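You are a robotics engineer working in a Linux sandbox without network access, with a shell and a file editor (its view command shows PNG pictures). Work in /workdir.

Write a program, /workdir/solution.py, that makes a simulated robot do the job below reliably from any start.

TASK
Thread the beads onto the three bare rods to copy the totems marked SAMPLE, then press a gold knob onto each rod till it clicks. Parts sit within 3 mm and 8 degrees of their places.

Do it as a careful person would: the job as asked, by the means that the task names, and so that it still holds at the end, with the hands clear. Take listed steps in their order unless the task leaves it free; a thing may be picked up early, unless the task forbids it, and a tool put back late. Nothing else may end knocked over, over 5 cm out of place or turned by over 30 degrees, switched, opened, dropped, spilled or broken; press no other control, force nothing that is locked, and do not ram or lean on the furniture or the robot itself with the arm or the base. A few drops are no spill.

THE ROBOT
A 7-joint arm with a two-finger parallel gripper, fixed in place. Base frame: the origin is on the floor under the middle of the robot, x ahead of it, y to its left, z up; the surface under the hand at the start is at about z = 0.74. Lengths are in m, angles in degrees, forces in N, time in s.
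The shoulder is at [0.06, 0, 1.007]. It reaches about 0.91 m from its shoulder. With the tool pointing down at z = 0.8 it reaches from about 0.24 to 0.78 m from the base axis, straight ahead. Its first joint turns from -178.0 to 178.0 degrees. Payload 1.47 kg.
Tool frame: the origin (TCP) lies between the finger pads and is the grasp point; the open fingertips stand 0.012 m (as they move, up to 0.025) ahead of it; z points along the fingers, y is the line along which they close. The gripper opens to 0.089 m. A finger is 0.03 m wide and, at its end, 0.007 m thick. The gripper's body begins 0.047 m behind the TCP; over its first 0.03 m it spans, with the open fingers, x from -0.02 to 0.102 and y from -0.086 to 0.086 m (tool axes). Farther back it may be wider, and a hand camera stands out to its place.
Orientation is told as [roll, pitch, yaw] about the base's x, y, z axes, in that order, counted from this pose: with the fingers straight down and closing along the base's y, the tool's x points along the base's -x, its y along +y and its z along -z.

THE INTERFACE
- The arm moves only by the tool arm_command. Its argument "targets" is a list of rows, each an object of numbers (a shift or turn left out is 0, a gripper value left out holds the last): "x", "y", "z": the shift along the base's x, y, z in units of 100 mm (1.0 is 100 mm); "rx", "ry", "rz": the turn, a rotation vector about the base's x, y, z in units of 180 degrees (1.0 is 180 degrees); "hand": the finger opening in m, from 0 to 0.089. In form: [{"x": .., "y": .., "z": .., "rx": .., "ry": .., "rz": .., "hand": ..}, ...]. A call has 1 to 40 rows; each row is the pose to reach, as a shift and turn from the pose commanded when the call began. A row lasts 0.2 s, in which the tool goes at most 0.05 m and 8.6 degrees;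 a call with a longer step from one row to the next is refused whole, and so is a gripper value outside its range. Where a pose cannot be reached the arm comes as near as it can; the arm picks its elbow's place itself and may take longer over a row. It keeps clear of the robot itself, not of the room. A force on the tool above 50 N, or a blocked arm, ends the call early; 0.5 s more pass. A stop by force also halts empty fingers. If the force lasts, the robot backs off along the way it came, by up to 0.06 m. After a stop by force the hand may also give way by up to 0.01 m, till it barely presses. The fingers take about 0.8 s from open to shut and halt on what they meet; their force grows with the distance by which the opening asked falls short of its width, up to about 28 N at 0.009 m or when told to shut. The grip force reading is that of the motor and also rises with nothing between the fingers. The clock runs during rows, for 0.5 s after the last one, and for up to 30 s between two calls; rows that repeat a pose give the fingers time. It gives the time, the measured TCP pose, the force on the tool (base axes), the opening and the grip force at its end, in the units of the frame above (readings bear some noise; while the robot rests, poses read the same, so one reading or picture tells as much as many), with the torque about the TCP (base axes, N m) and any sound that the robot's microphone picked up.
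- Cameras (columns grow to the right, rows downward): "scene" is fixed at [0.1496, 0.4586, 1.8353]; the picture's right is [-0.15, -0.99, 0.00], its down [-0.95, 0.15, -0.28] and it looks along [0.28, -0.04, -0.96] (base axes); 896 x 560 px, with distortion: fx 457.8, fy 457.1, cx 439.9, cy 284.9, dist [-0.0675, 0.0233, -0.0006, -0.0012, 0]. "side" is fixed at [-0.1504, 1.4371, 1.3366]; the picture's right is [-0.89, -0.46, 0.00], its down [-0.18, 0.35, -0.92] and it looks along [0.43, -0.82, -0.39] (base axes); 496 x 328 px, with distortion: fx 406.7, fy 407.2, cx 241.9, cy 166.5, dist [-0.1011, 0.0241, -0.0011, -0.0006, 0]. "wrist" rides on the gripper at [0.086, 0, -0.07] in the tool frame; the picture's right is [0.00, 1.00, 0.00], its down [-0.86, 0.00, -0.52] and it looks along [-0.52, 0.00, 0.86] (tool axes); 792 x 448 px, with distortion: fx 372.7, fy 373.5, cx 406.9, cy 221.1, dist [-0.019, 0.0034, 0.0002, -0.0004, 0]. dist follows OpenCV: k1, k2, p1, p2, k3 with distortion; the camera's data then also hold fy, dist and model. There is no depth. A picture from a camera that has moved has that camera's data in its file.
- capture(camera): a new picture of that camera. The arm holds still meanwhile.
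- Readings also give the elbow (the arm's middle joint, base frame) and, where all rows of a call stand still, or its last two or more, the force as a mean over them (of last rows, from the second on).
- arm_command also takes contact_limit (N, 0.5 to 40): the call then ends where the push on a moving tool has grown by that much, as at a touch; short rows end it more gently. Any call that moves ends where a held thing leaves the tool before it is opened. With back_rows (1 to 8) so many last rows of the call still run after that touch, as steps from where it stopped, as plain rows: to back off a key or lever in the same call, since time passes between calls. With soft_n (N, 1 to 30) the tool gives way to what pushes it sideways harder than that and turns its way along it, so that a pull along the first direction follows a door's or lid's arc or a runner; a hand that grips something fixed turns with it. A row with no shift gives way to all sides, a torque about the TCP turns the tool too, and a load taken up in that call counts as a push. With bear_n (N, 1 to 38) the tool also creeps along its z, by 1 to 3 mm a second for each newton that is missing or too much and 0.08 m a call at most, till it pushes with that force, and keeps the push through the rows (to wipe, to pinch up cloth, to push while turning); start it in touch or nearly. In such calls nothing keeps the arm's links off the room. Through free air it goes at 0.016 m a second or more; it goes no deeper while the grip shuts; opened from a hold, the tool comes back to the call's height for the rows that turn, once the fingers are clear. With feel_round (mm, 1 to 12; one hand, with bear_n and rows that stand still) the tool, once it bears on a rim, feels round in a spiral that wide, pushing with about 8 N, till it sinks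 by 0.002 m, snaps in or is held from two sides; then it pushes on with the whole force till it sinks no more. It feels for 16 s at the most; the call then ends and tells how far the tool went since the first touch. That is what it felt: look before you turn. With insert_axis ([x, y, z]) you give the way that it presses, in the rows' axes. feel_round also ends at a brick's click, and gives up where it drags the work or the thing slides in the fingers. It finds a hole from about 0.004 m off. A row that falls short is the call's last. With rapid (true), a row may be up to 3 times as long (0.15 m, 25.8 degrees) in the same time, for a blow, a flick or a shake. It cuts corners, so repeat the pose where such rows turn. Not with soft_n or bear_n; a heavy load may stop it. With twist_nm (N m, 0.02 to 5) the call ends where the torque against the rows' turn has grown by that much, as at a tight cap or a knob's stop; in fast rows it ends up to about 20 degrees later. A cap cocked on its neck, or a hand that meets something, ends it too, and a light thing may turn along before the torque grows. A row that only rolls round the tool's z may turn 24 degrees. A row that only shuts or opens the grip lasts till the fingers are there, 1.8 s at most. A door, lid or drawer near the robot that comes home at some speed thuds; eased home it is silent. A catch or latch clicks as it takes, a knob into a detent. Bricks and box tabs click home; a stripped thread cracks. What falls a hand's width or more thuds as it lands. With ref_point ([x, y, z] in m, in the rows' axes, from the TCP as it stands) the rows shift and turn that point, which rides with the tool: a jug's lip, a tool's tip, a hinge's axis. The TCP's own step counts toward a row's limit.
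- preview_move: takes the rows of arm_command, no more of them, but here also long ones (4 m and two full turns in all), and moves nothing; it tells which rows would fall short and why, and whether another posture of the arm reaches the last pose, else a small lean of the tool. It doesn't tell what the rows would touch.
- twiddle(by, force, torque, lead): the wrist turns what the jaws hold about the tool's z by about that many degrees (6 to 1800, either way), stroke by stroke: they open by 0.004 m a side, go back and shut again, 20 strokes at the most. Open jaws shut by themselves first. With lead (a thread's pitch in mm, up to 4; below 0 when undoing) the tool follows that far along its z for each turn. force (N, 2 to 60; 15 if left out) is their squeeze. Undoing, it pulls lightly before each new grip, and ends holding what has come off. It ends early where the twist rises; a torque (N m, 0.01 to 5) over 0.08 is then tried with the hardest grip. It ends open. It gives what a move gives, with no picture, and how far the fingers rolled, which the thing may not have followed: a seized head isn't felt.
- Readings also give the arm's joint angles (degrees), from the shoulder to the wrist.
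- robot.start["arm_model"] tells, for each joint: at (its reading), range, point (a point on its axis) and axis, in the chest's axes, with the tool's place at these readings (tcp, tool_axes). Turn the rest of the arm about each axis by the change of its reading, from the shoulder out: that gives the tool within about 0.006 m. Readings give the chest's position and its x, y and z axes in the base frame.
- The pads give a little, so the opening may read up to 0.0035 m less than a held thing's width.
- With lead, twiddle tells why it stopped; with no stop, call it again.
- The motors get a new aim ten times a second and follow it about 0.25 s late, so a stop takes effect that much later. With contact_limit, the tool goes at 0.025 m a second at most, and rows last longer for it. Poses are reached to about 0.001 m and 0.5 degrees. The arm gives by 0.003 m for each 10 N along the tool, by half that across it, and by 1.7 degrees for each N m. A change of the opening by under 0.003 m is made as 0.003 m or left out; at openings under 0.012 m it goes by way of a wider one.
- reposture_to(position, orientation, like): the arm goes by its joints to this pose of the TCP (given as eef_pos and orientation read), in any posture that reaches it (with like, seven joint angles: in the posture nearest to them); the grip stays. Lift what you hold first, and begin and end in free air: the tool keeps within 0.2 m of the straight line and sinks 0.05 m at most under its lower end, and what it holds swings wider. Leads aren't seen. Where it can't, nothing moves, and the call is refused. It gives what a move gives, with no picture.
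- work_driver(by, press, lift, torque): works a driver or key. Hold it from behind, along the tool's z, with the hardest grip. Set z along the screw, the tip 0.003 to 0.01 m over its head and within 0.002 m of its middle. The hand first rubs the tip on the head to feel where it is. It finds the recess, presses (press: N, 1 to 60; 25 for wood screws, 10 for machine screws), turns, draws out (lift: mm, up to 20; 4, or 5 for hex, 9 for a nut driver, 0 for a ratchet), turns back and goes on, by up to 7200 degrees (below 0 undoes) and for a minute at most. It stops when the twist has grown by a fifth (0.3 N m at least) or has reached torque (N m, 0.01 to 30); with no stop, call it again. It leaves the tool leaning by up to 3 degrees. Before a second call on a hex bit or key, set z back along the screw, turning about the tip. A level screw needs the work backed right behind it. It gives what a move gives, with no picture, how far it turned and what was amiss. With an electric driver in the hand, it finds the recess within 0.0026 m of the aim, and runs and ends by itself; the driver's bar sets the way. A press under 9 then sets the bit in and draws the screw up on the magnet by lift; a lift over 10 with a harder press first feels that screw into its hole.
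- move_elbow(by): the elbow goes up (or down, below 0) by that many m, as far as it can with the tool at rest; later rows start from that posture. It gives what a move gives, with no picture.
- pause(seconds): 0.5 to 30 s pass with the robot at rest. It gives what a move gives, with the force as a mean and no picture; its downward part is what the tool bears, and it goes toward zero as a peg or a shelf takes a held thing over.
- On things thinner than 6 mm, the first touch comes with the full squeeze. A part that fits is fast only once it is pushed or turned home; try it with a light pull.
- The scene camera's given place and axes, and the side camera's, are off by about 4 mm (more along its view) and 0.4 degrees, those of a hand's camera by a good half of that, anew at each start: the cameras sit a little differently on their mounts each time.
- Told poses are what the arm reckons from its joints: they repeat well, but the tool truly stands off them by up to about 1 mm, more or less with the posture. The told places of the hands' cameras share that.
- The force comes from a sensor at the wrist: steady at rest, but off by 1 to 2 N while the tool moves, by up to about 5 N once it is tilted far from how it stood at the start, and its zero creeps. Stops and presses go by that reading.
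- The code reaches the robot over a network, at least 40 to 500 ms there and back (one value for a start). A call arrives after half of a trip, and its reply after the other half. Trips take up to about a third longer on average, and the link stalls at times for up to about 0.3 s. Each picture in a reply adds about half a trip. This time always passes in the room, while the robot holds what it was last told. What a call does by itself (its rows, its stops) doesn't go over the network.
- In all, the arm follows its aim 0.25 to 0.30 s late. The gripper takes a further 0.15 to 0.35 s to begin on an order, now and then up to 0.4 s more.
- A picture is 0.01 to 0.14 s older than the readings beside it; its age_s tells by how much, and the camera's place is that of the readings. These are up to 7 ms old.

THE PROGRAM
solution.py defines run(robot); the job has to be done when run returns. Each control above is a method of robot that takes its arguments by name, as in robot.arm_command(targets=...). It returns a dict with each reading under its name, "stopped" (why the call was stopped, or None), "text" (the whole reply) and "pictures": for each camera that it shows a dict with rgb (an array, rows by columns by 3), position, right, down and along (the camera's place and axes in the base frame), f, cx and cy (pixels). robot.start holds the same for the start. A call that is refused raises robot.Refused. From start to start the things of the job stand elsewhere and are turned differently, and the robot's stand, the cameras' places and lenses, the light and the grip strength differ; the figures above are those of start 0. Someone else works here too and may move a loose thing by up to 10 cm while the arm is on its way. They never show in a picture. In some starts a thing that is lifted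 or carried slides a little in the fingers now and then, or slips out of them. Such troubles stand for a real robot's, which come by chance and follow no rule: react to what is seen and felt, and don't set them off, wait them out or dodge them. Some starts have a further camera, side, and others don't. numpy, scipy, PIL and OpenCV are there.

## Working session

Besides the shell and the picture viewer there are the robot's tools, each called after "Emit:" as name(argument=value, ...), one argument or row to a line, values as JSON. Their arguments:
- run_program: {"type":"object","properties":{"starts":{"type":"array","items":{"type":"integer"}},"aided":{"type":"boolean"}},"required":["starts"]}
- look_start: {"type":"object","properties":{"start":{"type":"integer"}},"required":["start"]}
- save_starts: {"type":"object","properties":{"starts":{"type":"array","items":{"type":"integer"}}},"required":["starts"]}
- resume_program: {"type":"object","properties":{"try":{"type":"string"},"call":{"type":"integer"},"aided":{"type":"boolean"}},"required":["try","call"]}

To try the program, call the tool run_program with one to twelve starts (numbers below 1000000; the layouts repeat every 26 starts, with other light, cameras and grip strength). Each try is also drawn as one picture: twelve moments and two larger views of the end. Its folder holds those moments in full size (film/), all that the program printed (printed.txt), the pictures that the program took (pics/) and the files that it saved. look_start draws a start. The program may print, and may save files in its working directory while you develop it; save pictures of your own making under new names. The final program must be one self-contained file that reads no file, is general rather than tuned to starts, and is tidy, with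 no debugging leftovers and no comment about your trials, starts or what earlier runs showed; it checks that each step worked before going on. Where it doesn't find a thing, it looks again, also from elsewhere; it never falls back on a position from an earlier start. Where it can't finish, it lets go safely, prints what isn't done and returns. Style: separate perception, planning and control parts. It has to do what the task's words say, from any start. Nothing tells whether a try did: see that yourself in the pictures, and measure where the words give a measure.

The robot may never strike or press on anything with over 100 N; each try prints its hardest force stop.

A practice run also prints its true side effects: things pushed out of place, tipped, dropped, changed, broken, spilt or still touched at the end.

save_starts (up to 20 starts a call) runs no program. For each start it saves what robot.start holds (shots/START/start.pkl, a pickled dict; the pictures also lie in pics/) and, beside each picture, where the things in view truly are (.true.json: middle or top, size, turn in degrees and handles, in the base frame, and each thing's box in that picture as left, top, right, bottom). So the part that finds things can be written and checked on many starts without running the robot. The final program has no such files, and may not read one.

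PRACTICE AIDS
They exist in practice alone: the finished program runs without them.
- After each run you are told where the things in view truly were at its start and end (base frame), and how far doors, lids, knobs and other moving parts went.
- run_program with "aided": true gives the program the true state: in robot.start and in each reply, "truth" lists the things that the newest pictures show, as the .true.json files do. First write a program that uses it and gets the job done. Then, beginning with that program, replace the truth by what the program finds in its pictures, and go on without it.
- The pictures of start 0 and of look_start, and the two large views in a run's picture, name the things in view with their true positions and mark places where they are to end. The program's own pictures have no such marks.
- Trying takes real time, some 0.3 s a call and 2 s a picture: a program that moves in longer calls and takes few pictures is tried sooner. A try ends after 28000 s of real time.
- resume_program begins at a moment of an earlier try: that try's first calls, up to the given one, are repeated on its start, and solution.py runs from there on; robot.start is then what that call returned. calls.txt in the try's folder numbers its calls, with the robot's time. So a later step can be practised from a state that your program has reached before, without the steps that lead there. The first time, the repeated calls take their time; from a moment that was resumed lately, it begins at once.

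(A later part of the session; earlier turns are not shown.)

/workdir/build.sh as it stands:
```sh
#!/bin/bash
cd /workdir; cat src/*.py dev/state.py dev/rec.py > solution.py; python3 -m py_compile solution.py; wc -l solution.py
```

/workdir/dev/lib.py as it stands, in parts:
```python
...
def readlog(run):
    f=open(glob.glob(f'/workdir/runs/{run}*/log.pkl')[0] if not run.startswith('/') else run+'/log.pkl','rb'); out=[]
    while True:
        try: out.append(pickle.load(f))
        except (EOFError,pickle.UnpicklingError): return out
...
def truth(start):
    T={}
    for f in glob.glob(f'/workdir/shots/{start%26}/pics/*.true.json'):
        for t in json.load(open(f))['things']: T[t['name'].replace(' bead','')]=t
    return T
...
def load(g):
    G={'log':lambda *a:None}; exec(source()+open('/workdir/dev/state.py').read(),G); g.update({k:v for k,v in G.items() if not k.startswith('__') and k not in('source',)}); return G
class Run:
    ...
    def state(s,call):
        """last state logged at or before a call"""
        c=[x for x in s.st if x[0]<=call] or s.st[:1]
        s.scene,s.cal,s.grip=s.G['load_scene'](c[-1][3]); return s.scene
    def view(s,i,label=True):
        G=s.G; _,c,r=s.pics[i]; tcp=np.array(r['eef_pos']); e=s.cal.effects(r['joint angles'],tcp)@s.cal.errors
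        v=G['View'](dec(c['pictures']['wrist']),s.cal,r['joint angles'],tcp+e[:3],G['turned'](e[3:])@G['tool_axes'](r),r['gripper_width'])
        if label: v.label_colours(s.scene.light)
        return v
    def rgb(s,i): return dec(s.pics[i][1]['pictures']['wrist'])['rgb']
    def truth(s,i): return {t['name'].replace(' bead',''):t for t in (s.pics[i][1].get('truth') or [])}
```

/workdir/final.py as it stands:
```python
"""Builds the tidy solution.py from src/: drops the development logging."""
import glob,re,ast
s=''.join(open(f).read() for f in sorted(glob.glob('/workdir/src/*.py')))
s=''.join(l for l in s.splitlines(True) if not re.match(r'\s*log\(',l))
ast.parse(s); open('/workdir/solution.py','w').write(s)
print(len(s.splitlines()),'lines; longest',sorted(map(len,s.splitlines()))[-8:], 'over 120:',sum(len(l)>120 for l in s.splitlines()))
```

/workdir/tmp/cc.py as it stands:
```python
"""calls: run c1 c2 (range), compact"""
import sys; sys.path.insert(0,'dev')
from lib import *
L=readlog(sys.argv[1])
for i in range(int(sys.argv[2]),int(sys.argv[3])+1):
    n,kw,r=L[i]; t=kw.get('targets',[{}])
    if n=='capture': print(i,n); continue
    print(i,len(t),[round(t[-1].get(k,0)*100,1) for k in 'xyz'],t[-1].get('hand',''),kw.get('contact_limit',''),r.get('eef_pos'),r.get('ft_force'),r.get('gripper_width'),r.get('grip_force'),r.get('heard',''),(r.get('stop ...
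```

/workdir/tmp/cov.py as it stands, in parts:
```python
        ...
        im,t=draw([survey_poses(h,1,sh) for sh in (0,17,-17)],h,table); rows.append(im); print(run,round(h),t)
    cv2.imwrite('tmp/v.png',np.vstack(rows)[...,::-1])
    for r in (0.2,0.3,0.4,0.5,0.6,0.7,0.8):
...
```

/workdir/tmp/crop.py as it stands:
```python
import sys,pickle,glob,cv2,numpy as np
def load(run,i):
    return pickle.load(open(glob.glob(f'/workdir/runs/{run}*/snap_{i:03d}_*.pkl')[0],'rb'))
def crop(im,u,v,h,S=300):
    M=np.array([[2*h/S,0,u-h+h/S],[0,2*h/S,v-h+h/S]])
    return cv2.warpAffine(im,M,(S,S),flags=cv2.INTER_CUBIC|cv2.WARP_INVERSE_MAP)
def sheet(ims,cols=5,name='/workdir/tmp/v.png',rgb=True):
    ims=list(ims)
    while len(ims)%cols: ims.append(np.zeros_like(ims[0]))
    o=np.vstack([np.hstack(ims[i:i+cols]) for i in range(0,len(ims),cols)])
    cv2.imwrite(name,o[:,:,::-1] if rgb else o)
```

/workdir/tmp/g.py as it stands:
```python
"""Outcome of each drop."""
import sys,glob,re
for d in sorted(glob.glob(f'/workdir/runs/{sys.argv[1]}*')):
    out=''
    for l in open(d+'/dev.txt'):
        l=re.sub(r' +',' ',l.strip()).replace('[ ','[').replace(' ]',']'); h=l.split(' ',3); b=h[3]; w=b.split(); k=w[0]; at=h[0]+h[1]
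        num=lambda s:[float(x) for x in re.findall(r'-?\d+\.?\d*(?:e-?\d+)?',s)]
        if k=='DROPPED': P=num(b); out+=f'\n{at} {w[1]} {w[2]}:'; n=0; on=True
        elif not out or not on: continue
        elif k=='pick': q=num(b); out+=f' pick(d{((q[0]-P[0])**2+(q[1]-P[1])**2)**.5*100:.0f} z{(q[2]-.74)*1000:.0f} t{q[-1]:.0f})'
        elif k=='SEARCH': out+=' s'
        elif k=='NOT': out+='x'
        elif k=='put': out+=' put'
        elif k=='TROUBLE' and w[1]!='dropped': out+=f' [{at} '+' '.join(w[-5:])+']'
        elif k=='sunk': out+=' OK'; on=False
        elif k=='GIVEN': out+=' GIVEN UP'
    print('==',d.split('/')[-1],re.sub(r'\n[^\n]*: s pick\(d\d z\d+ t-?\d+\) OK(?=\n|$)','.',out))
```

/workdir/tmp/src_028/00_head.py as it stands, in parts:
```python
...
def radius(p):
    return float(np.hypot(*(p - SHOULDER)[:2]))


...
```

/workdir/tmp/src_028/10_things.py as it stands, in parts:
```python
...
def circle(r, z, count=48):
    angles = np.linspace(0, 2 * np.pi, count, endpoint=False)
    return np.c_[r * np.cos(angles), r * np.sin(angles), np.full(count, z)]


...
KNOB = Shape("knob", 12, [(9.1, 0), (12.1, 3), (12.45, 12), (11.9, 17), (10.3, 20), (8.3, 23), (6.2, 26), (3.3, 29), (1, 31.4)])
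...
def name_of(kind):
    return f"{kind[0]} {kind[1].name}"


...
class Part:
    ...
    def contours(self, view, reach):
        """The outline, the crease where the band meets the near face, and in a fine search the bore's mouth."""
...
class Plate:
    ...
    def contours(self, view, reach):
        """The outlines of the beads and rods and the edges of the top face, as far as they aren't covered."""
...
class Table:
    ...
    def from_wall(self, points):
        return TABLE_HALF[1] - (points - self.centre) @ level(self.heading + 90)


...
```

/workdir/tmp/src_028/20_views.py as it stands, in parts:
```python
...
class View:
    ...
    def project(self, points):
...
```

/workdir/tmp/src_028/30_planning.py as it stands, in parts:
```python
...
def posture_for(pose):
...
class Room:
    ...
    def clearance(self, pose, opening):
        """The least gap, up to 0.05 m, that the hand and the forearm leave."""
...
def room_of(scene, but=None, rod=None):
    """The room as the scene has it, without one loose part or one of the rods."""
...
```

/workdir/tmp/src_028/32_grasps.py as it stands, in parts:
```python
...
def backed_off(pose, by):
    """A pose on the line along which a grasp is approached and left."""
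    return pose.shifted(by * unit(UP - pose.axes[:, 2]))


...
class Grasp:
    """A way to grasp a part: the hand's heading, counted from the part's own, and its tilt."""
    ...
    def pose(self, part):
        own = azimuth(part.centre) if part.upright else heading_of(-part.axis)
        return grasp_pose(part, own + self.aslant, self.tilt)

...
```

Emit:
run_program(
  starts=[159,160,161,162],
  aided=true,
)

```text
start 159: the program ran to its end; ended at 1035 s after 705 calls; force stops 0; side effects: totem white ball was dropped, not set down; totem red ball was dropped, not set down; totem blue diamond was dropped, not set down; totem white diamond was dropped, not set down; totem yellow ball was dropped, not set down; totem pink diamond was dropped, not set down; picture: runs/029_start159/film.png
truly, at the start (base frame, m): totem base middle [0.386, 0.49, 0.829], turned -137.0 degrees; green bell bead middle [0.091, 0.449, 0.752], turned -16.0 degrees; white ball bead middle [0.583, 0.492, 0.756], turned -46.0 degrees; pink disc bead middle [0.421, 0.387, 0.746], turned -165.0 degrees; yellow barrel bead middle [0.305, 0.571, 0.754], turned 19.0 degrees; blue diamond bead middle [0.348, 0.311, 0.752], turned -138.0 degrees; blue bell bead middle [0.194, 0.607, 0.752], turned 26.0 degrees; yellow disc bead middle [0.549, 0.33, 0.746], turned 180.0 degrees; red ball bead middle [0.014, 0.699, 0.756], turned -170.0 degrees; white disc bead middle [-0.047, 0.764, 0.746], turned -28.0 degrees; green barrel bead middle [-0.113, 0.593, 0.754], turned -4.0 degrees; pink diamond bead middle [0.4, 0.658, 0.752], turned -128.0 degrees; blue disc bead middle [0.276, 0.282, 0.746], turned -39.0 degrees; orange bell bead middle [0.21, 0.493, 0.752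], turned -16.0 degrees; blue barrel bead middle [0.073, 0.624, 0.754], turned 61.0 degrees; white diamond bead middle [0.199, 0.377, 0.752], turned -160.0 degrees
truly, at the end (base frame, m): totem base middle [0.386, 0.49, 0.829], turned -137.0 degrees; green bell bead middle [0.448, 0.549, 0.772], turned -109.0 degrees; white ball bead middle [0.449, 0.548, 0.8], turned -119.0 degrees; pink disc bead middle [0.448, 0.549, 0.822], turned 174.0 degrees; yellow barrel bead middle [0.448, 0.548, 0.842], turned -75.0 degrees; blue diamond bead middle [0.448, 0.548, 0.868], turned 163.0 degrees; blue bell bead middle [0.386, 0.49, 0.772], turned 16.0 degrees; yellow disc bead middle [0.386, 0.49, 0.79], turned -157.0 degrees; red ball bead middle [0.387, 0.49, 0.812], turned 1.0 degrees; white disc bead middle [0.386, 0.49, 0.834], turned -71.0 degrees; green barrel bead middle [0.386, 0.49, 0.854], turned -138.0 degrees; pink diamond bead middle [0.479, 0.724, 0.752], turned -128.0 degrees; blue disc bead middle [0.276, 0.282, 0.746], turned -39.0 degrees; orange bell bead middle [0.324, 0.432, 0.772], turned -14.0 degrees; blue barrel bead middle [0.324, 0.431, 0.798], turned 144.0 degrees; white diamond bead middle [0.324, 0.432, 0.824], turned 162.0 degrees
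The middle totem is not done: the pink diamond could not be put on its rod.

start 160: the program ran to its end; ended at 1292 s after 696 calls; force stops 0; side effects: totem blue diamond was dropped, not set down; totem white ball was dropped, not set down; totem red ball was dropped, not set down; totem pink diamond was dropped, not set down; totem white diamond was dropped, not set down; picture: runs/029_start160/film.png
truly, at the start (base frame, m): totem base middle [0.475, 0.042, 0.829], turned -89.0 degrees; green bell bead middle [0.592, 0.146, 0.752], turned -135.0 degrees; white ball bead middle [0.576, -0.244, 0.756], turned 146.0 degrees; pink disc bead middle [0.35, -0.168, 0.746], turned -100.0 degrees; yellow barrel bead middle [0.393, 0.127, 0.754], turned -19.0 degrees; blue diamond bead middle [0.601, -0.073, 0.752], turned -5.0 degrees; blue bell bead middle [0.355, 0.319, 0.752], turned 104.0 degrees; yellow disc bead middle [0.523, -0.135, 0.746], turned -117.0 degrees; red ball bead middle [0.465, 0.208, 0.756], turned -108.0 degrees; white disc bead middle [0.746, 0.081, 0.746], turned 113.0 degrees; green barrel bead middle [0.559, 0.242, 0.754], turned -160.0 degrees; pink diamond bead middle [0.587, 0.042, 0.752], turned -116.0 degrees; blue disc bead middle [0.707, -0.048, 0.746], turned 103.0 degrees; orange bell bead middle [0.364, -0.088, 0.752], turned -80.0 degrees; blue barrel bead middle [0.444, 0.321, 0.754], turned -105.0 degrees; white diamond bead middle [0.307, 0.066, 0.752], turned 86.0 degrees
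truly, at the end (base frame, m): totem base middle [0.475, 0.043, 0.829], turned -89.0 degrees; green bell bead middle [0.473, 0.128, 0.772], turned -113.0 degrees; white ball bead middle [0.473, 0.127, 0.8], turned -42.0 degrees; pink disc bead middle [0.473, 0.127, 0.822], turned -39.0 degrees; yellow barrel bead middle [0.474, 0.127, 0.842], turned -151.0 degrees; blue diamond bead middle [0.473, 0.128, 0.868], turned -21.0 degrees; blue bell bead middle [0.475, 0.043, 0.772], turned 62.0 degrees; yellow disc bead middle [0.475, 0.042, 0.79], turned -77.0 degrees; red ball bead middle [0.475, 0.042, 0.812], turned 48.0 degrees; white disc bead middle [0.475, 0.042, 0.834], turned 108.0 degrees; green barrel bead middle [0.475, 0.042, 0.854], turned -95.0 degrees; pink diamond bead middle [0.475, 0.043, 0.88], turned -128.0 degrees; blue disc bead middle [0.475, 0.042, 0.898], turned 111.0 degrees; orange bell bead middle [0.476, -0.042, 0.772], turned -97.0 degrees; blue barrel bead middle [0.476, -0.042, 0.798], turned -152.0 degrees; white diamond bead middle [0.415, 0.093, 0.756], turned 78.0 degrees
The right totem is not done: the white diamond could not be put on its rod.

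start 161: the program ran to its end; ended at 1241 s after 858 calls; force stops 0; side effects: totem yellow ball on the floor; totem pink ball was pushed out of place; totem red ball was dropped, not set down; totem yellow ball was dropped, not set down; totem pink diamond was dropped, not set down; totem white diamond was dropped, not set down; picture: runs/029_start161/film.png
truly, at the start (base frame, m): totem base middle [0.437, 0.3, 0.829], turned -88.0 degrees; green bell bead middle [0.503, 0.683, 0.752], turned 47.0 degrees; white ball bead middle [0.536, 0.215, 0.756], turned -153.0 degrees; pink disc bead middle [0.363, 0.042, 0.746], turned 18.0 degrees; yellow barrel bead middle [0.298, 0.112, 0.754], turned 24.0 degrees; blue diamond bead middle [0.451, 0.119, 0.752], turned 6.0 degrees; blue bell bead middle [0.414, 0.476, 0.752], turned 23.0 degrees; yellow disc bead middle [0.561, -0.073, 0.746], turned -93.0 degrees; red ball bead middle [0.303, 0.195, 0.756], turned 2.0 degrees; white disc bead middle [0.231, 0.534, 0.746], turned -111.0 degrees; green barrel bead middle [0.516, 0.504, 0.754], turned -155.0 degrees; pink diamond bead middle [0.285, 0.036, 0.752], turned -87.0 degrees; blue disc bead middle [0.64, 0.098, 0.746], turned 166.0 degrees; orange bell bead middle [0.304, 0.303, 0.752], turned -2.0 degrees; blue barrel bead middle [0.525, 0.406, 0.754], turned 112.0 degrees; white diamond bead middle [0.547, 0.321, 0.752], turned -130.0 degrees
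truly, at the end (base frame, m): totem base middle [0.437, 0.3, 0.829], turned -88.0 degrees; green bell bead middle [0.434, 0.385, 0.772], turned -24.0 degrees; white ball bead middle [0.435, 0.385, 0.8], turned -54.0 degrees; pink disc bead middle [0.434, 0.384, 0.822], turned 57.0 degrees; yellow barrel bead middle [0.434, 0.385, 0.842], turned -76.0 degrees; blue diamond bead middle [0.434, 0.384, 0.868], turned 134.0 degrees; blue bell bead middle [0.438, 0.3, 0.772], turned -8.0 degrees; yellow disc bead middle [0.437, 0.3, 0.79], turned -44.0 degrees; red ball bead middle [0.437, 0.3, 0.812], turned 15.0 degrees; white disc bead middle [0.438, 0.299, 0.834], turned -146.0 degrees; green barrel bead middle [0.438, 0.3, 0.854], turned 14.0 degrees; pink diamond bead middle [0.437, 0.299, 0.88], turned -64.0 degrees; blue disc bead middle [0.437, 0.299, 0.898], turned -165.0 degrees; orange bell bead middle [0.441, 0.215, 0.772], turned -12.0 degrees; blue barrel bead middle [0.44, 0.214, 0.798], turned 125.0 degrees; white diamond bead middle [0.44, 0.215, 0.824], turned 12.0 degrees
The right totem is not done: no loose yellow ball was found.

start 162: the program ran to its end; ended at 1118 s after 795 calls; force stops 0; side effects: totem white diamond was dropped, not set down; totem red ball was dropped, not set down; totem yellow ball was dropped, not set down; totem pink diamond was dropped, not set down; totem white ball was dropped, not set down; totem blue diamond was dropped, not set down; picture: runs/029_start162/film.png
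truly, at the start (base frame, m): totem base middle [0.398, 0.375, 0.829], turned 121.0 degrees; green bell bead middle [0.13, 0.616, 0.752], turned 166.0 degrees; white ball bead middle [0.538, 0.179, 0.756], turned -60.0 degrees; pink disc bead middle [0.73, 0.288, 0.746], turned 113.0 degrees; yellow barrel bead middle [0.289, 0.336, 0.754], turned 118.0 degrees; blue diamond bead middle [0.573, 0.441, 0.752], turned 155.0 degrees; blue bell bead middle [0.037, 0.566, 0.752], turned 118.0 degrees; yellow disc bead middle [0.707, 0.171, 0.746], turned -33.0 degrees; red ball bead middle [0.229, 0.639, 0.756], turned 139.0 degrees; white disc bead middle [0.388, 0.58, 0.746], turned -123.0 degrees; green barrel bead middle [0.527, 0.556, 0.754], turned -75.0 degrees; pink diamond bead middle [0.417, 0.07, 0.752], turned 101.0 degrees; blue disc bead middle [0.644, 0.229, 0.746], turned -69.0 degrees; orange bell bead middle [0.476, 0.126, 0.752], turned -101.0 degrees; blue barrel bead middle [0.306, 0.672, 0.754], turned 137.0 degrees; white diamond bead middle [0.238, 0.373, 0.752], turned 48.0 degrees
truly, at the end (base frame, m): totem base middle [0.398, 0.376, 0.829], turned 121.0 degrees; green bell bead middle [0.355, 0.448, 0.772], turned 151.0 degrees; white ball bead middle [0.354, 0.449, 0.8], turned 82.0 degrees; pink disc bead middle [0.354, 0.449, 0.822], turned 177.0 degrees; yellow barrel bead middle [0.354, 0.448, 0.842], turned 79.0 degrees; blue diamond bead middle [0.354, 0.449, 0.868], turned -173.0 degrees; blue bell bead middle [0.398, 0.376, 0.772], turned 63.0 degrees; yellow disc bead middle [0.399, 0.376, 0.79], turned -2.0 degrees; red ball bead middle [0.398, 0.376, 0.812], turned 104.0 degrees; white disc bead middle [0.398, 0.376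, 0.834], turned -137.0 degrees; green barrel bead middle [0.398, 0.376, 0.854], turned -48.0 degrees; pink diamond bead middle [0.398, 0.375, 0.88], turned -164.0 degrees; blue disc bead middle [0.398, 0.376, 0.898], turned -43.0 degrees; orange bell bead middle [0.441, 0.303, 0.772], turned -141.0 degrees; blue barrel bead middle [0.441, 0.303, 0.798], turned -162.0 degrees; white diamond bead middle [0.442, 0.303, 0.824], turned -32.0 degrees
The right totem is not done: no loose yellow ball was found.
```

```bash
cd /workdir; ./build.sh; python3 tmp/g.py 029; grep -h -A3 "pick pink diamond" runs/029_start159/dev.txt | cut -c1-130 | tail -12
```

```text
2028 solution.py
== 029_start159 
c63p18 white ball: s pick(d8 z16 t20)..
c187p48 blue diamond: s pick(d11 z12 t0) OK
c290p71 red ball: s pick(d5 z19 t20)xx OK.
c409p95 pink diamond: s [c413p96 to grasp the pink diamond] [c414p96 to grasp the pink diamond] [c415p96 to grasp the pink diamond] [c416p96 to grasp the pink diamond] [c417p96 to grasp the pink diamond] [c418p96 to grasp the pink diamond] [c420p96 to grasp the pink diamond] GIVEN UP pick(d23 z5 t0) OK...
c616p140 gold knob: pick(d18 z12 t20) put pick(d8 z13 t48) pick(d24 z12 t-18) [c680p151 fell short of its goal]
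== 029_start160 .
c139p36 yellow barrel: s s pick(d18 z15 t36) [c167p46 can't be grasped as planned] pick(d18 z15 t42) put pick(d57 z16 t48) OK..
c317p80 white diamond: s s s s s GIVEN UP pick(d26 z5 t0) OK
c428p115 red ball: s pick(d1 z16 t0)...
c618p157 gold knob: pick(d22 z12 t48) pick(d24 z12 t0)
c662p165 gold knob: pick(d22 z12 t48)
== 029_start161 
c67p18 white ball: s pick(d4 z16 t0)..
c185p46 blue diamond: s pick(d11 z12 t0) OK
c271p65 red ball: s pick(d1 z16 t0).
c353p84 green barrel: s pick(d5 z15 t42) [c359p86 can't be grasped as planned] pick(d4 z15 t20) OK
c410p99 pink diamond: s pick(d11 z12 t0) OK.
c531p127 white diamond: s pick(d10 z12 t0) OK
c591p141 yellow ball: s s s s s GIVEN UP s s s s s GIVEN UP pick(d24 z12 t48) [c706p186 can't be grasped as planned] pick(d9 z12 t30)
c719p189 gold knob: pick(d24 z12 t0) put pick(d22 z13 t48) pick(d0 z12 t0)
c780p200 gold knob: pick(d26 z12 t25) [c790p203 fingers missed the gold knob] pick(d13 z12 t-10) [c800p206 fingers missed the gold knob] s pick(d13 z12 t-10) [c806p208 can't be grasped as planned] pick(d13 z12 t-18) put pick(d13 z13 t48)
== 029_start162 
c68p19 white ball: s pick(d10 z16 t-10).
c148p37 yellow barrel: s s pick(d4 z14 t0) OK...
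c398p98 pink diamond: s s pick(d13 z12 t0) OK
c500p124 blue barrel: s pick(d12 z14 t30) OK.
c604p148 yellow ball: s s s s s GIVEN UP s s s s s GIVEN UP pick(d20 z12 t48)
c723p195 gold knob: pick(d18 z12 t48) pick(d9 z12 t36) [c762p201 can't be grasped as planned] pick(d6 z12 t0) OK
c397 p92 t568 pick pink diamond [0.3991 0.6589 0.752 ] turn 0.0 tilt 10
c405 p95 t580 gripped [0.3999 0.6586 0.752 ] 0.044 [0.2 0.8 0.6]
c409 p95 t584 HEARD thud
c409 p95 t586 DROPPED pink diamond [0.387  0.6339 0.9301]
```

```bash
cd /workdir; cat > tmp/t.py <<'E'
import sys,re; sys.path.insert(0,'dev')
from lib import *
G=load(globals()); ims=[]
def add(v,P,txt,h=None):
    im=v.rgb.copy()
    if P is not None: cv2.circle(im,tuple(np.int32(v.project(P))),35,(255,0,0),1)
    cv2.putText(im,txt,(5,30),0,1,(255,255,0),2); ims.append(cv2.resize(im,None,fx=.66,fy=.66,interpolation=cv2.INTER_AREA))
R=Run(G,'029_start159'); s=R.state(413); p=[q for q in s.parts if name_of(q.kind)=='pink diamond'][0]; print(p.centre,radius(p.centre),s.table.from_wall(p.centre)); add(R.view(96),p.centre,'159')
room=room_of(s,but=p)
for tilt in (35,42,50):
  for turn in (-30,-15,0,15,30):
    g=Grasp(turn,tilt).pose(p); print((tilt,turn),round(posture_for(g).strain,2),round(posture_for(backed_off(g,0.065)).strain,2),round(room.clearance(g,0.059)*1000),end=' | ')
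  print()
R=Run(G,'029_start160'); s=R.state(320); P=np.array([0.415,0.093,0.756]); print([R.truth(i).get('white diamond') for i in (81,83)]); add(R.view(81),P,'160'); add(R.view(84),P,'160')
R=Run(G,'029_start162'); s=R.state(610)
for i in (149,151,155): add(R.view(i),None,f'162 {i}')
print([(i,R.truth(i)['yellow ball']) for i in range(148,175) if 'yellow ball' in R.truth(i)][:2]); print([l for l in open('runs/029_start162/dev.txt') if 'DROPPED yellow ball' in l])
cv2.imwrite('tmp/v.png',np.vstack([np.hstack(ims[i:i+3]) for i in range(0,len(ims),3)])[...,::-1])
E
python3 tmp/t.py
```

```text
[0.479 0.724 0.752] 0.8365213305952156 0.13926642080076568
(35, -30) 1.46 0.54 -7 | (35, -15) 0.79 0.0 -3 | (35, 0) 0.53 0.3 -24 | (35, 15) 0.79 0.0 -24 | (35, 30) 1.46 0.54 -11 | 
(42, -30) 0.89 0.0 -10 | (42, -15) 0.77 0.81 -15 | (42, 0) 1.61 1.7 -39 | (42, 15) 0.77 0.81 -56 | (42, 30) 0.89 0.0 -22 | 
(50, -30) 0.52 0.0 -10 | (50, -15) 1.32 1.31 -36 | (50, 0) 3.75 3.75 -14 | (50, 15) 1.32 1.31 -40 | (50, 30) 0.52 0.0 -52 | 
[{'name': 'white diamond bead', 'centre': [0.415, 0.092, 0.756], 'size': [0.045, 0.045, 0.024], 'yaw': 78.0, 'tilt': 35, 'foot_top_z': [0.73, 0.783]}, {'name': 'white diamond bead', 'centre': [0.415, 0.092, 0.756], 'size': [0.045, 0.045, 0.024], 'yaw': 78.0, 'tilt': 35, 'foot_top_z': [0.73, 0.783]}]
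[]
['c604 p148 t862 DROPPED yellow ball [0.2476 0.7302 0.9302]\n']
```

View /workdir/tmp/v.png

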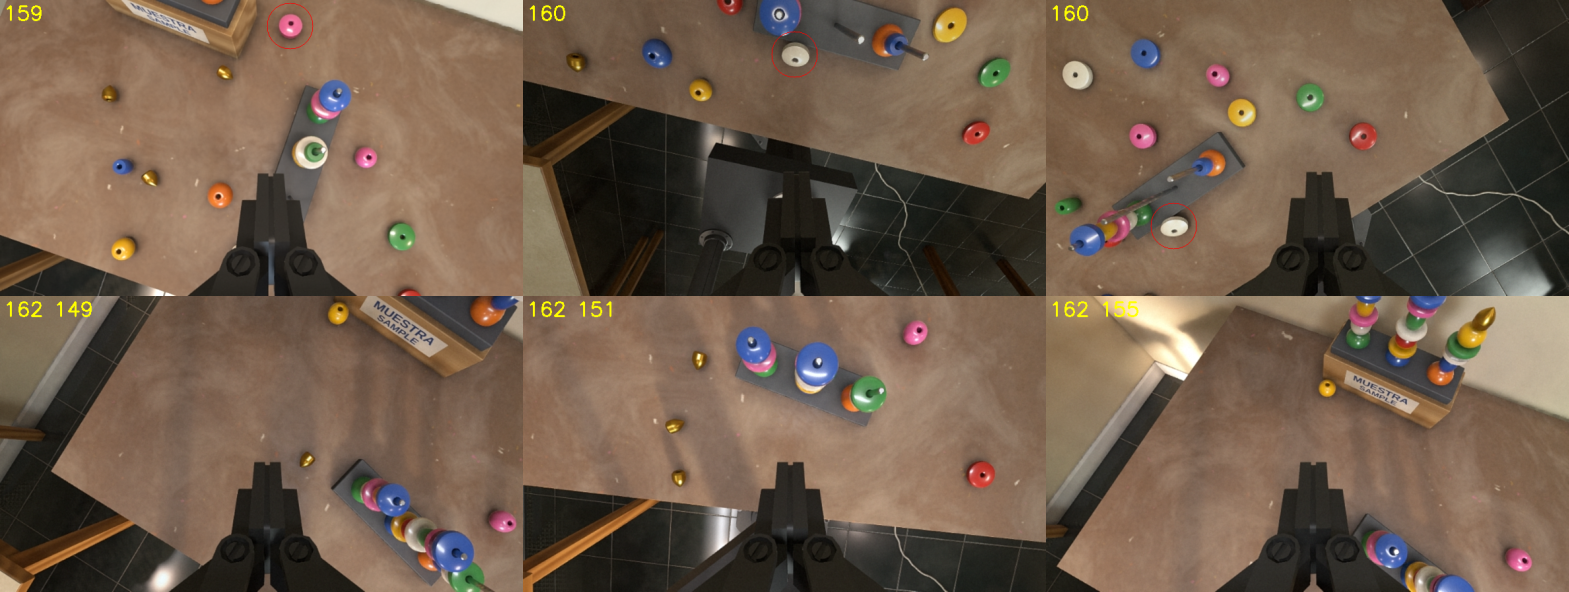

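```bash
cd /workdir; sed -n '/^c67[0-9] /,/^c69[0-9] /p' runs/029_start159/dev.txt | grep -v step | cut -c1-140 | head -12; python3 tmp/cc.py 029_start159 674 682 | cut -c1-150; sed -n '/^c78[0-9] /,/^c81[0-9] /p' runs/029_start161/dev.txt | grep -v step | cut -c1-140 | head -16; cat > tmp/t.py <<'E'
import sys,re; sys.path.insert(0,'dev')
from lib import *
G=load(globals()); R=Run(G,'029_start161'); ims=[]
for i,c in ((201,784),(202,786),(203,788),(204,794),(205,796),(206,798),(207,804),(208,806)):
    s=R.state(c-1); v=R.view(i); im=v.rgb.copy()
    for p in s.parts:
        if p.shape is KNOB:
            for q in p.contours(v,3)[0][1]: cv2.circle(im,tuple(np.int32(q)),0,(0,255,255),-1)
    cv2.putText(im,str(i),(205,60),0,1,(255,255,0),2); ims.append(im[30:380,200:600])
cv2.imwrite('tmp/v.png',np.vstack([np.hstack(ims[i:i+4]) for i in range(0,len(ims),4)])[...,::-1])
L=R.L
for c in (676,678,679,680): print(readlog('029_start159')[c][2].get('joint angles')) if c in(678,680) else 0
E
python3 tmp/t.py
```

```text
c676 p151 t997 gripped [0.3223 0.6995 0.7525] 0.026 [ 0.1  0.7 -0.1]
c680 p151 t1002 TROUBLE the arm fell short of its goal
c684 p152 t1010 held 0.25 0.46 1.574
c684 p152 t1010 base [0.3045 0.3482] 0.657
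c684 p152 t1010 line up 2 turn -105 tilt 81.312 depth 0.009 fit 0.254 off 1.257 1.238
674 capture
675 9 [-1.1, 5.5, -35.4]  8.0 [0.3227, 0.6941, 0.77] [0.3, 0.8, -0.3] 0.0388 0.0  
676 1 [0, 0, 0] 0.0  [0.3226, 0.694, 0.7697] [0.1, 0.7, -0.1] 0.0264 28.2  
677 4 [2.2, -9.9, 64.2]   [0.3253, 0.6848, 0.8341] [0.2, 0.8, -0.5] 0.0264 28.4  
678 5 [-0.1, -0.1, 96.0]   [0.3249, 0.6839, 0.9299] [0.2, 0.6, -0.2] 0.0264 27.5  
679 6 [0.0, 0.1, 0.1]   [0.3244, 0.6828, 0.9289] [0.3, 0.6, -0.2] 0.0264 28.3  
680 4 [0.9, 1.7, 1.3]   [0.3238, 0.6815, 0.9291] [0.1, 0.5, -0.2] 0.0264 27.9  
681 4 [0.0, 0.0, 50.0]   [0.3235, 0.6803, 0.9369] [0.2, 0.5, -0.3] 0.0264 28.0  
682 23 [-12.4, -235.4, 53.3]   [0.3107, 0.4452, 0.9904] [-0.7, 0.7, 0.7] 0.0264 27.7  
c780 p200 t1116 HEARD thud
c780 p200 t1117 DROPPED gold knob [0.3951 0.5852 0.9299]
c780 p200 t1117 TROUBLE dropped
c781 p200 t1119 pick gold knob [0.6377 0.4789 0.752 ] turn 30.322 tilt 25
c789 p203 t1131 gripped [0.6377 0.4789 0.752 ] 0.032 [ 0.5 -0.8 -0.3]
c790 p203 t1132 TROUBLE the fingers missed the gold knob
c791 p203 t1133 pick gold knob [0.4333 0.4605 0.7525] turn 9.628 tilt -10
c799 p206 t1145 gripped [0.4333 0.4605 0.7525] 0.027 [ 0.1 -0.4 -0.3]
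c800 p206 t1146 TROUBLE the fingers missed the gold knob
c801 p206 t1147 SEARCH gold knob
c804 p207 t1152 pick gold knob [0.4265 0.4599 0.752 ] turn 29.862 tilt -10
c806 p208 t1156 TROUBLE the gold knob can't be grasped as planned
c807 p208 t1158 pick gold knob [0.4274 0.4608 0.7525] turn 21.597 tilt -18
c815 p211 t1168 gripped [0.4272 0.4603 0.7525] 0.025 [ 0.3 -0.3 -0.2]
[66.4, 46.0, -0.7, 61.0, 13.0, 59.0, 138.4]
[68.0, 68.7, -4.1, 17.3, 8.0, 87.9, 144.7]
```

View /workdir/tmp/v.png

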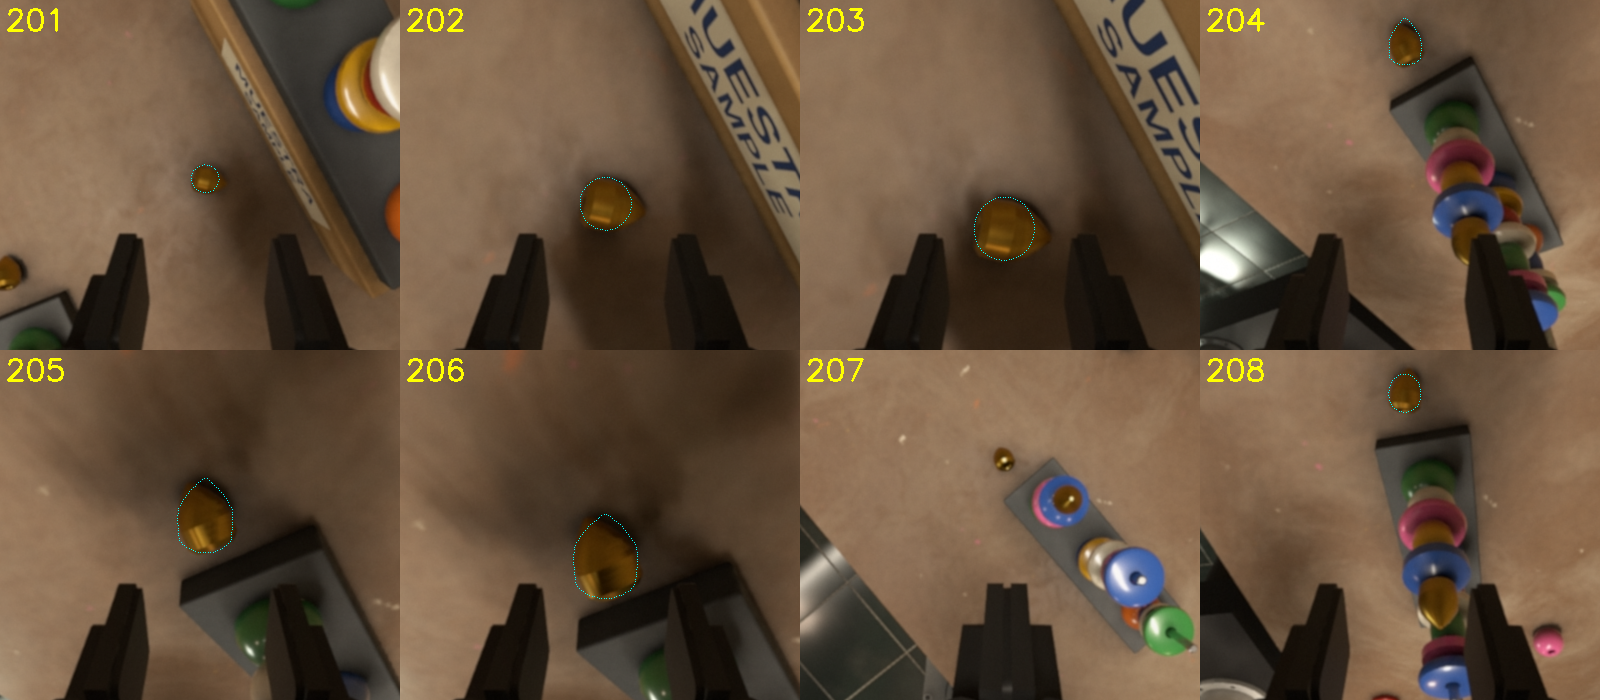

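```bash
cd /workdir; python3 final.py; cat > tmp/lint.py <<'E'
import ast,re,collections
src=open('/workdir/solution.py').read(); T=ast.parse(src)
words=collections.Counter(re.findall(r'[A-Za-z_]\w*',src))
for n in ast.walk(T):
    if isinstance(n,(ast.FunctionDef,ast.ClassDef)) and words[n.name]<2 and not n.name.startswith('__'): print('unused def',n.name)
    if isinstance(n,ast.FunctionDef):
        st={x.id for x in ast.walk(n) if isinstance(x,ast.Name) and isinstance(x.ctx,ast.Store)}|{a.arg for a in n.args.args}
        ld={x.id for x in ast.walk(n) if isinstance(x,ast.Name) and isinstance(x.ctx,ast.Load)}
        if st-ld-{'_','self','cls'}: print(n.name,'unused',st-ld-{'_','self','cls'})
for n in T.body:
    if isinstance(n,ast.Assign):
        for x in ast.walk(n):
            if isinstance(x,ast.Name) and isinstance(x.ctx,ast.Store) and words[x.id]<2: print('unused const',x.id)
    if isinstance(n,(ast.Import,ast.ImportFrom)):
        for a in n.names:
            if words[a.asname or a.name]<2: print('unused import',a.name)
E
python3 tmp/lint.py; grep -n '.\{121,\}' src/*.py | grep -v ' log(' | sed 's/src\///'; ./build.sh
```

```text
1961 lines; longest [131, 132, 133, 133, 135, 135, 139, 139] over 120: 40
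contours unused {'reach'}
10_things.py:35:BALL = Shape("ball", 16, [(np.sqrt(19.5 ** 2 - (z - 16) ** 2), z) for z in (0, 2, 5, 8.5, 12, 16, 20, 23.5, 27, 30, 32)])
10_things.py:39:KNOB = Shape("knob", 12, [(9.1, 0), (12.1, 3), (12.45, 12), (11.9, 17), (10.3, 20), (8.3, 23), (6.2, 26), (3.3, 29), (1, 31.4)])
10_things.py:155:        rim = np.concatenate([np.linspace(a, b, 12, endpoint=False) for a, b in zip(self.corners, np.roll(self.corners, -1, 0))])
20_views.py:142:            profile += cv2.remap(self.tones, at.astype(np.float32), None, cv2.INTER_CUBIC, borderMode=cv2.BORDER_REPLICATE)
20_views.py:157:        coarse = np.uint8(np.clip(cv2.resize(value, None, fx=0.125, fy=0.125, interpolation=cv2.INTER_AREA) * 100, 0, 255))
20_views.py:191:    return [np.concatenate(part) for part in zip(*found)] if found else (np.zeros((0, 3)), np.zeros((0, 2)), np.zeros(0))
22_finding.py:31:    offsets = np.dstack(np.meshgrid(*[np.arange(-int(extent / CELL), int(extent / CELL) + 1) * CELL] * 2, indexing="ij"))
22_finding.py:35:        scores = np.where(allowed, cv2.filter2D(np.float32(evidence), -1, kernel, borderType=cv2.BORDER_CONSTANT), -np.inf)
22_finding.py:172:        part.centre = part.centre + view.on_level(middle, part.centre[2]) - view.on_level(centroid(pixels), part.centre[2])
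24_sample.py:9:TINGES = {"red": "orange", "yellow": "orange", "orange": "red", "pink": "red"}  # what a neighbour's glow makes of a paint
24_sample.py:18:    insides = [cv2.distanceTransform(cv2.morphologyEx(np.uint8(view.labels > WHITE), cv2.MORPH_CLOSE, np.ones((7, 7))), cv2.DIST_L2, 5)
24_sample.py:24:        points = np.array([replace(sample, heading=heading).place(rods) for heading in headings])[:, None] + shifts[:, None]
24_sample.py:44:            masks[shape, storey] = cv2.fillConvexPoly(np.zeros(np.maximum(labels.shape, 1), np.uint8), np.int32(pixels - low + 0.5), 1) > 0
24_sample.py:46:            offsets = view.edge_offsets((pixels - GLOSS_INSET * normals)[flank], normals[flank], 3) if flank.any() else np.zeros(0)
24_sample.py:71:        return {colour: score + edges - len(views) * (40 + 150 * ((colour, shape) not in on_hand)) for colour, score in scores.items()}
24_sample.py:77:            options = [(score + best[above, storey + storeys(shape)][0], [(colour, shape)] + best[above, storey + storeys(shape)][1])
24_sample.py:95:        fit_to_edges([(view, sample) for view in fronts + others], {sample: np.c_[SLIDING_AND_TURNING, motions(0.003 * UP)]}, (8, 5, 3, 2))
24_sample.py:102:    readings = [settled_reading(Plate(at_height(sample.centre, SAMPLE_TOP + lift), sample.heading), fronts, others, on_hand)
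26_scene.py:34:    """Tells whether a view shows the bare table at a part's place. A white bead in shadow has its hue, but has edges."""
26_scene.py:109:        """Tells whether a known part holds its place against a new sighting. From straight above, some shapes look alike."""
26_scene.py:143:            showing = [view for view in views if view.inside(view.project(part.cloud)).all() and paint_share(view, part) > 0.55]
26_scene.py:156:        for guess, freedom, most in trials + [(self.base, SLIDING_AND_TURNING / 4, 1.15), (None, SLIDING_AND_TURNING / 4, 1.0)]:
30_planning.py:42:        upper, fore = (np.degrees(np.arctan2(link @ outward, link[2])) for link in (self.elbow - SHOULDER, self.wrist - self.elbow))
30_planning.py:44:        return [float(a) for a in (azimuth(self.wrist), upper, 0, fore - upper, self.wrist_roll, self.wrist_bend, self.hand_roll)]
30_planning.py:62:    return Posture(elbow, wrist, stretch, wrist_roll, angle_between(forearm, z), wrap(hand_roll + pose.turn) - pose.turn, spheres)
30_planning.py:93:        near = np.all((self.points > corners.min(axis=(0, 1)) - 0.05) & (self.points < corners.max(axis=(0, 1)) + 0.05), axis=1)
30_planning.py:107:    """A near and a far sweep that together show the table round this heading. Shifted ones also show the robot's foot."""
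32_grasps.py:60:        plain = [raised(Pose(around_shoulder(np.clip(radius(pose.p), 0.36, 0.52), azimuth(pose.p), pose.p[2]), pose.turn), z)
32_grasps.py:93:    return penalty if penalty == np.inf else penalty + hazard(room, way_between(near, raised(near, TRAVEL_HEIGHTS[0])), opening)
32_grasps.py:147:    return effort_of(pose, start) + 3 * sum(length < 0.02 and angle < 14 for length, angle in map(pose.span, scene.failed_grasps))
32_grasps.py:159:            onward[lean] = plan_threading(rod_room, grip, scene.base, index, Pose(grip.centre))[0] if abs(lean) < 75 else np.inf
32_grasps.py:160:        return onward[lean] + (onward[lean] < np.inf and grasp_hazard(table_room, grasp.pose(part), opening_for(part.shape)))
32_grasps.py:164:    return cheapest([(effort + grasp_effort(scene, grasp.pose(part), start), grasp) for effort, grasp in options], judge)
32_grasps.py:185:    """A pose that sets a held part down on a free spot, if possible one from where it can be taken to a rod; or None."""
32_grasps.py:199:                options.append((2 * np.linalg.norm(pose.p - start.p) + 20 * (0.12 - free) + abs(pose.turn - start.turn) / 300, pose))
32_grasps.py:211:    return cheapest([(tilt / 3 + effort_of(Pose(top, turn), start), (turn, tilt)) for tilt in range(0, 41, 4) for turn in TURNS],
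50_job.py:46:        """Brings the fingertips over a rod that has just been given a part. Gives their (turn, tilt) and the view from there."""
50_job.py:268:        """Gets the held part onto a rod's tip, probing beside the place seen where that fails. Gives the depth to go."""
50_job.py:338:        """Pushes straight down, step by step, till a click is heard or the force is reached. Tells whether it clicked."""
50_job.py:370:        """Puts on each rod what it lacks of a wanted stack, the farthest first. Gives the reasons for those left short."""
2028 solution.py
```

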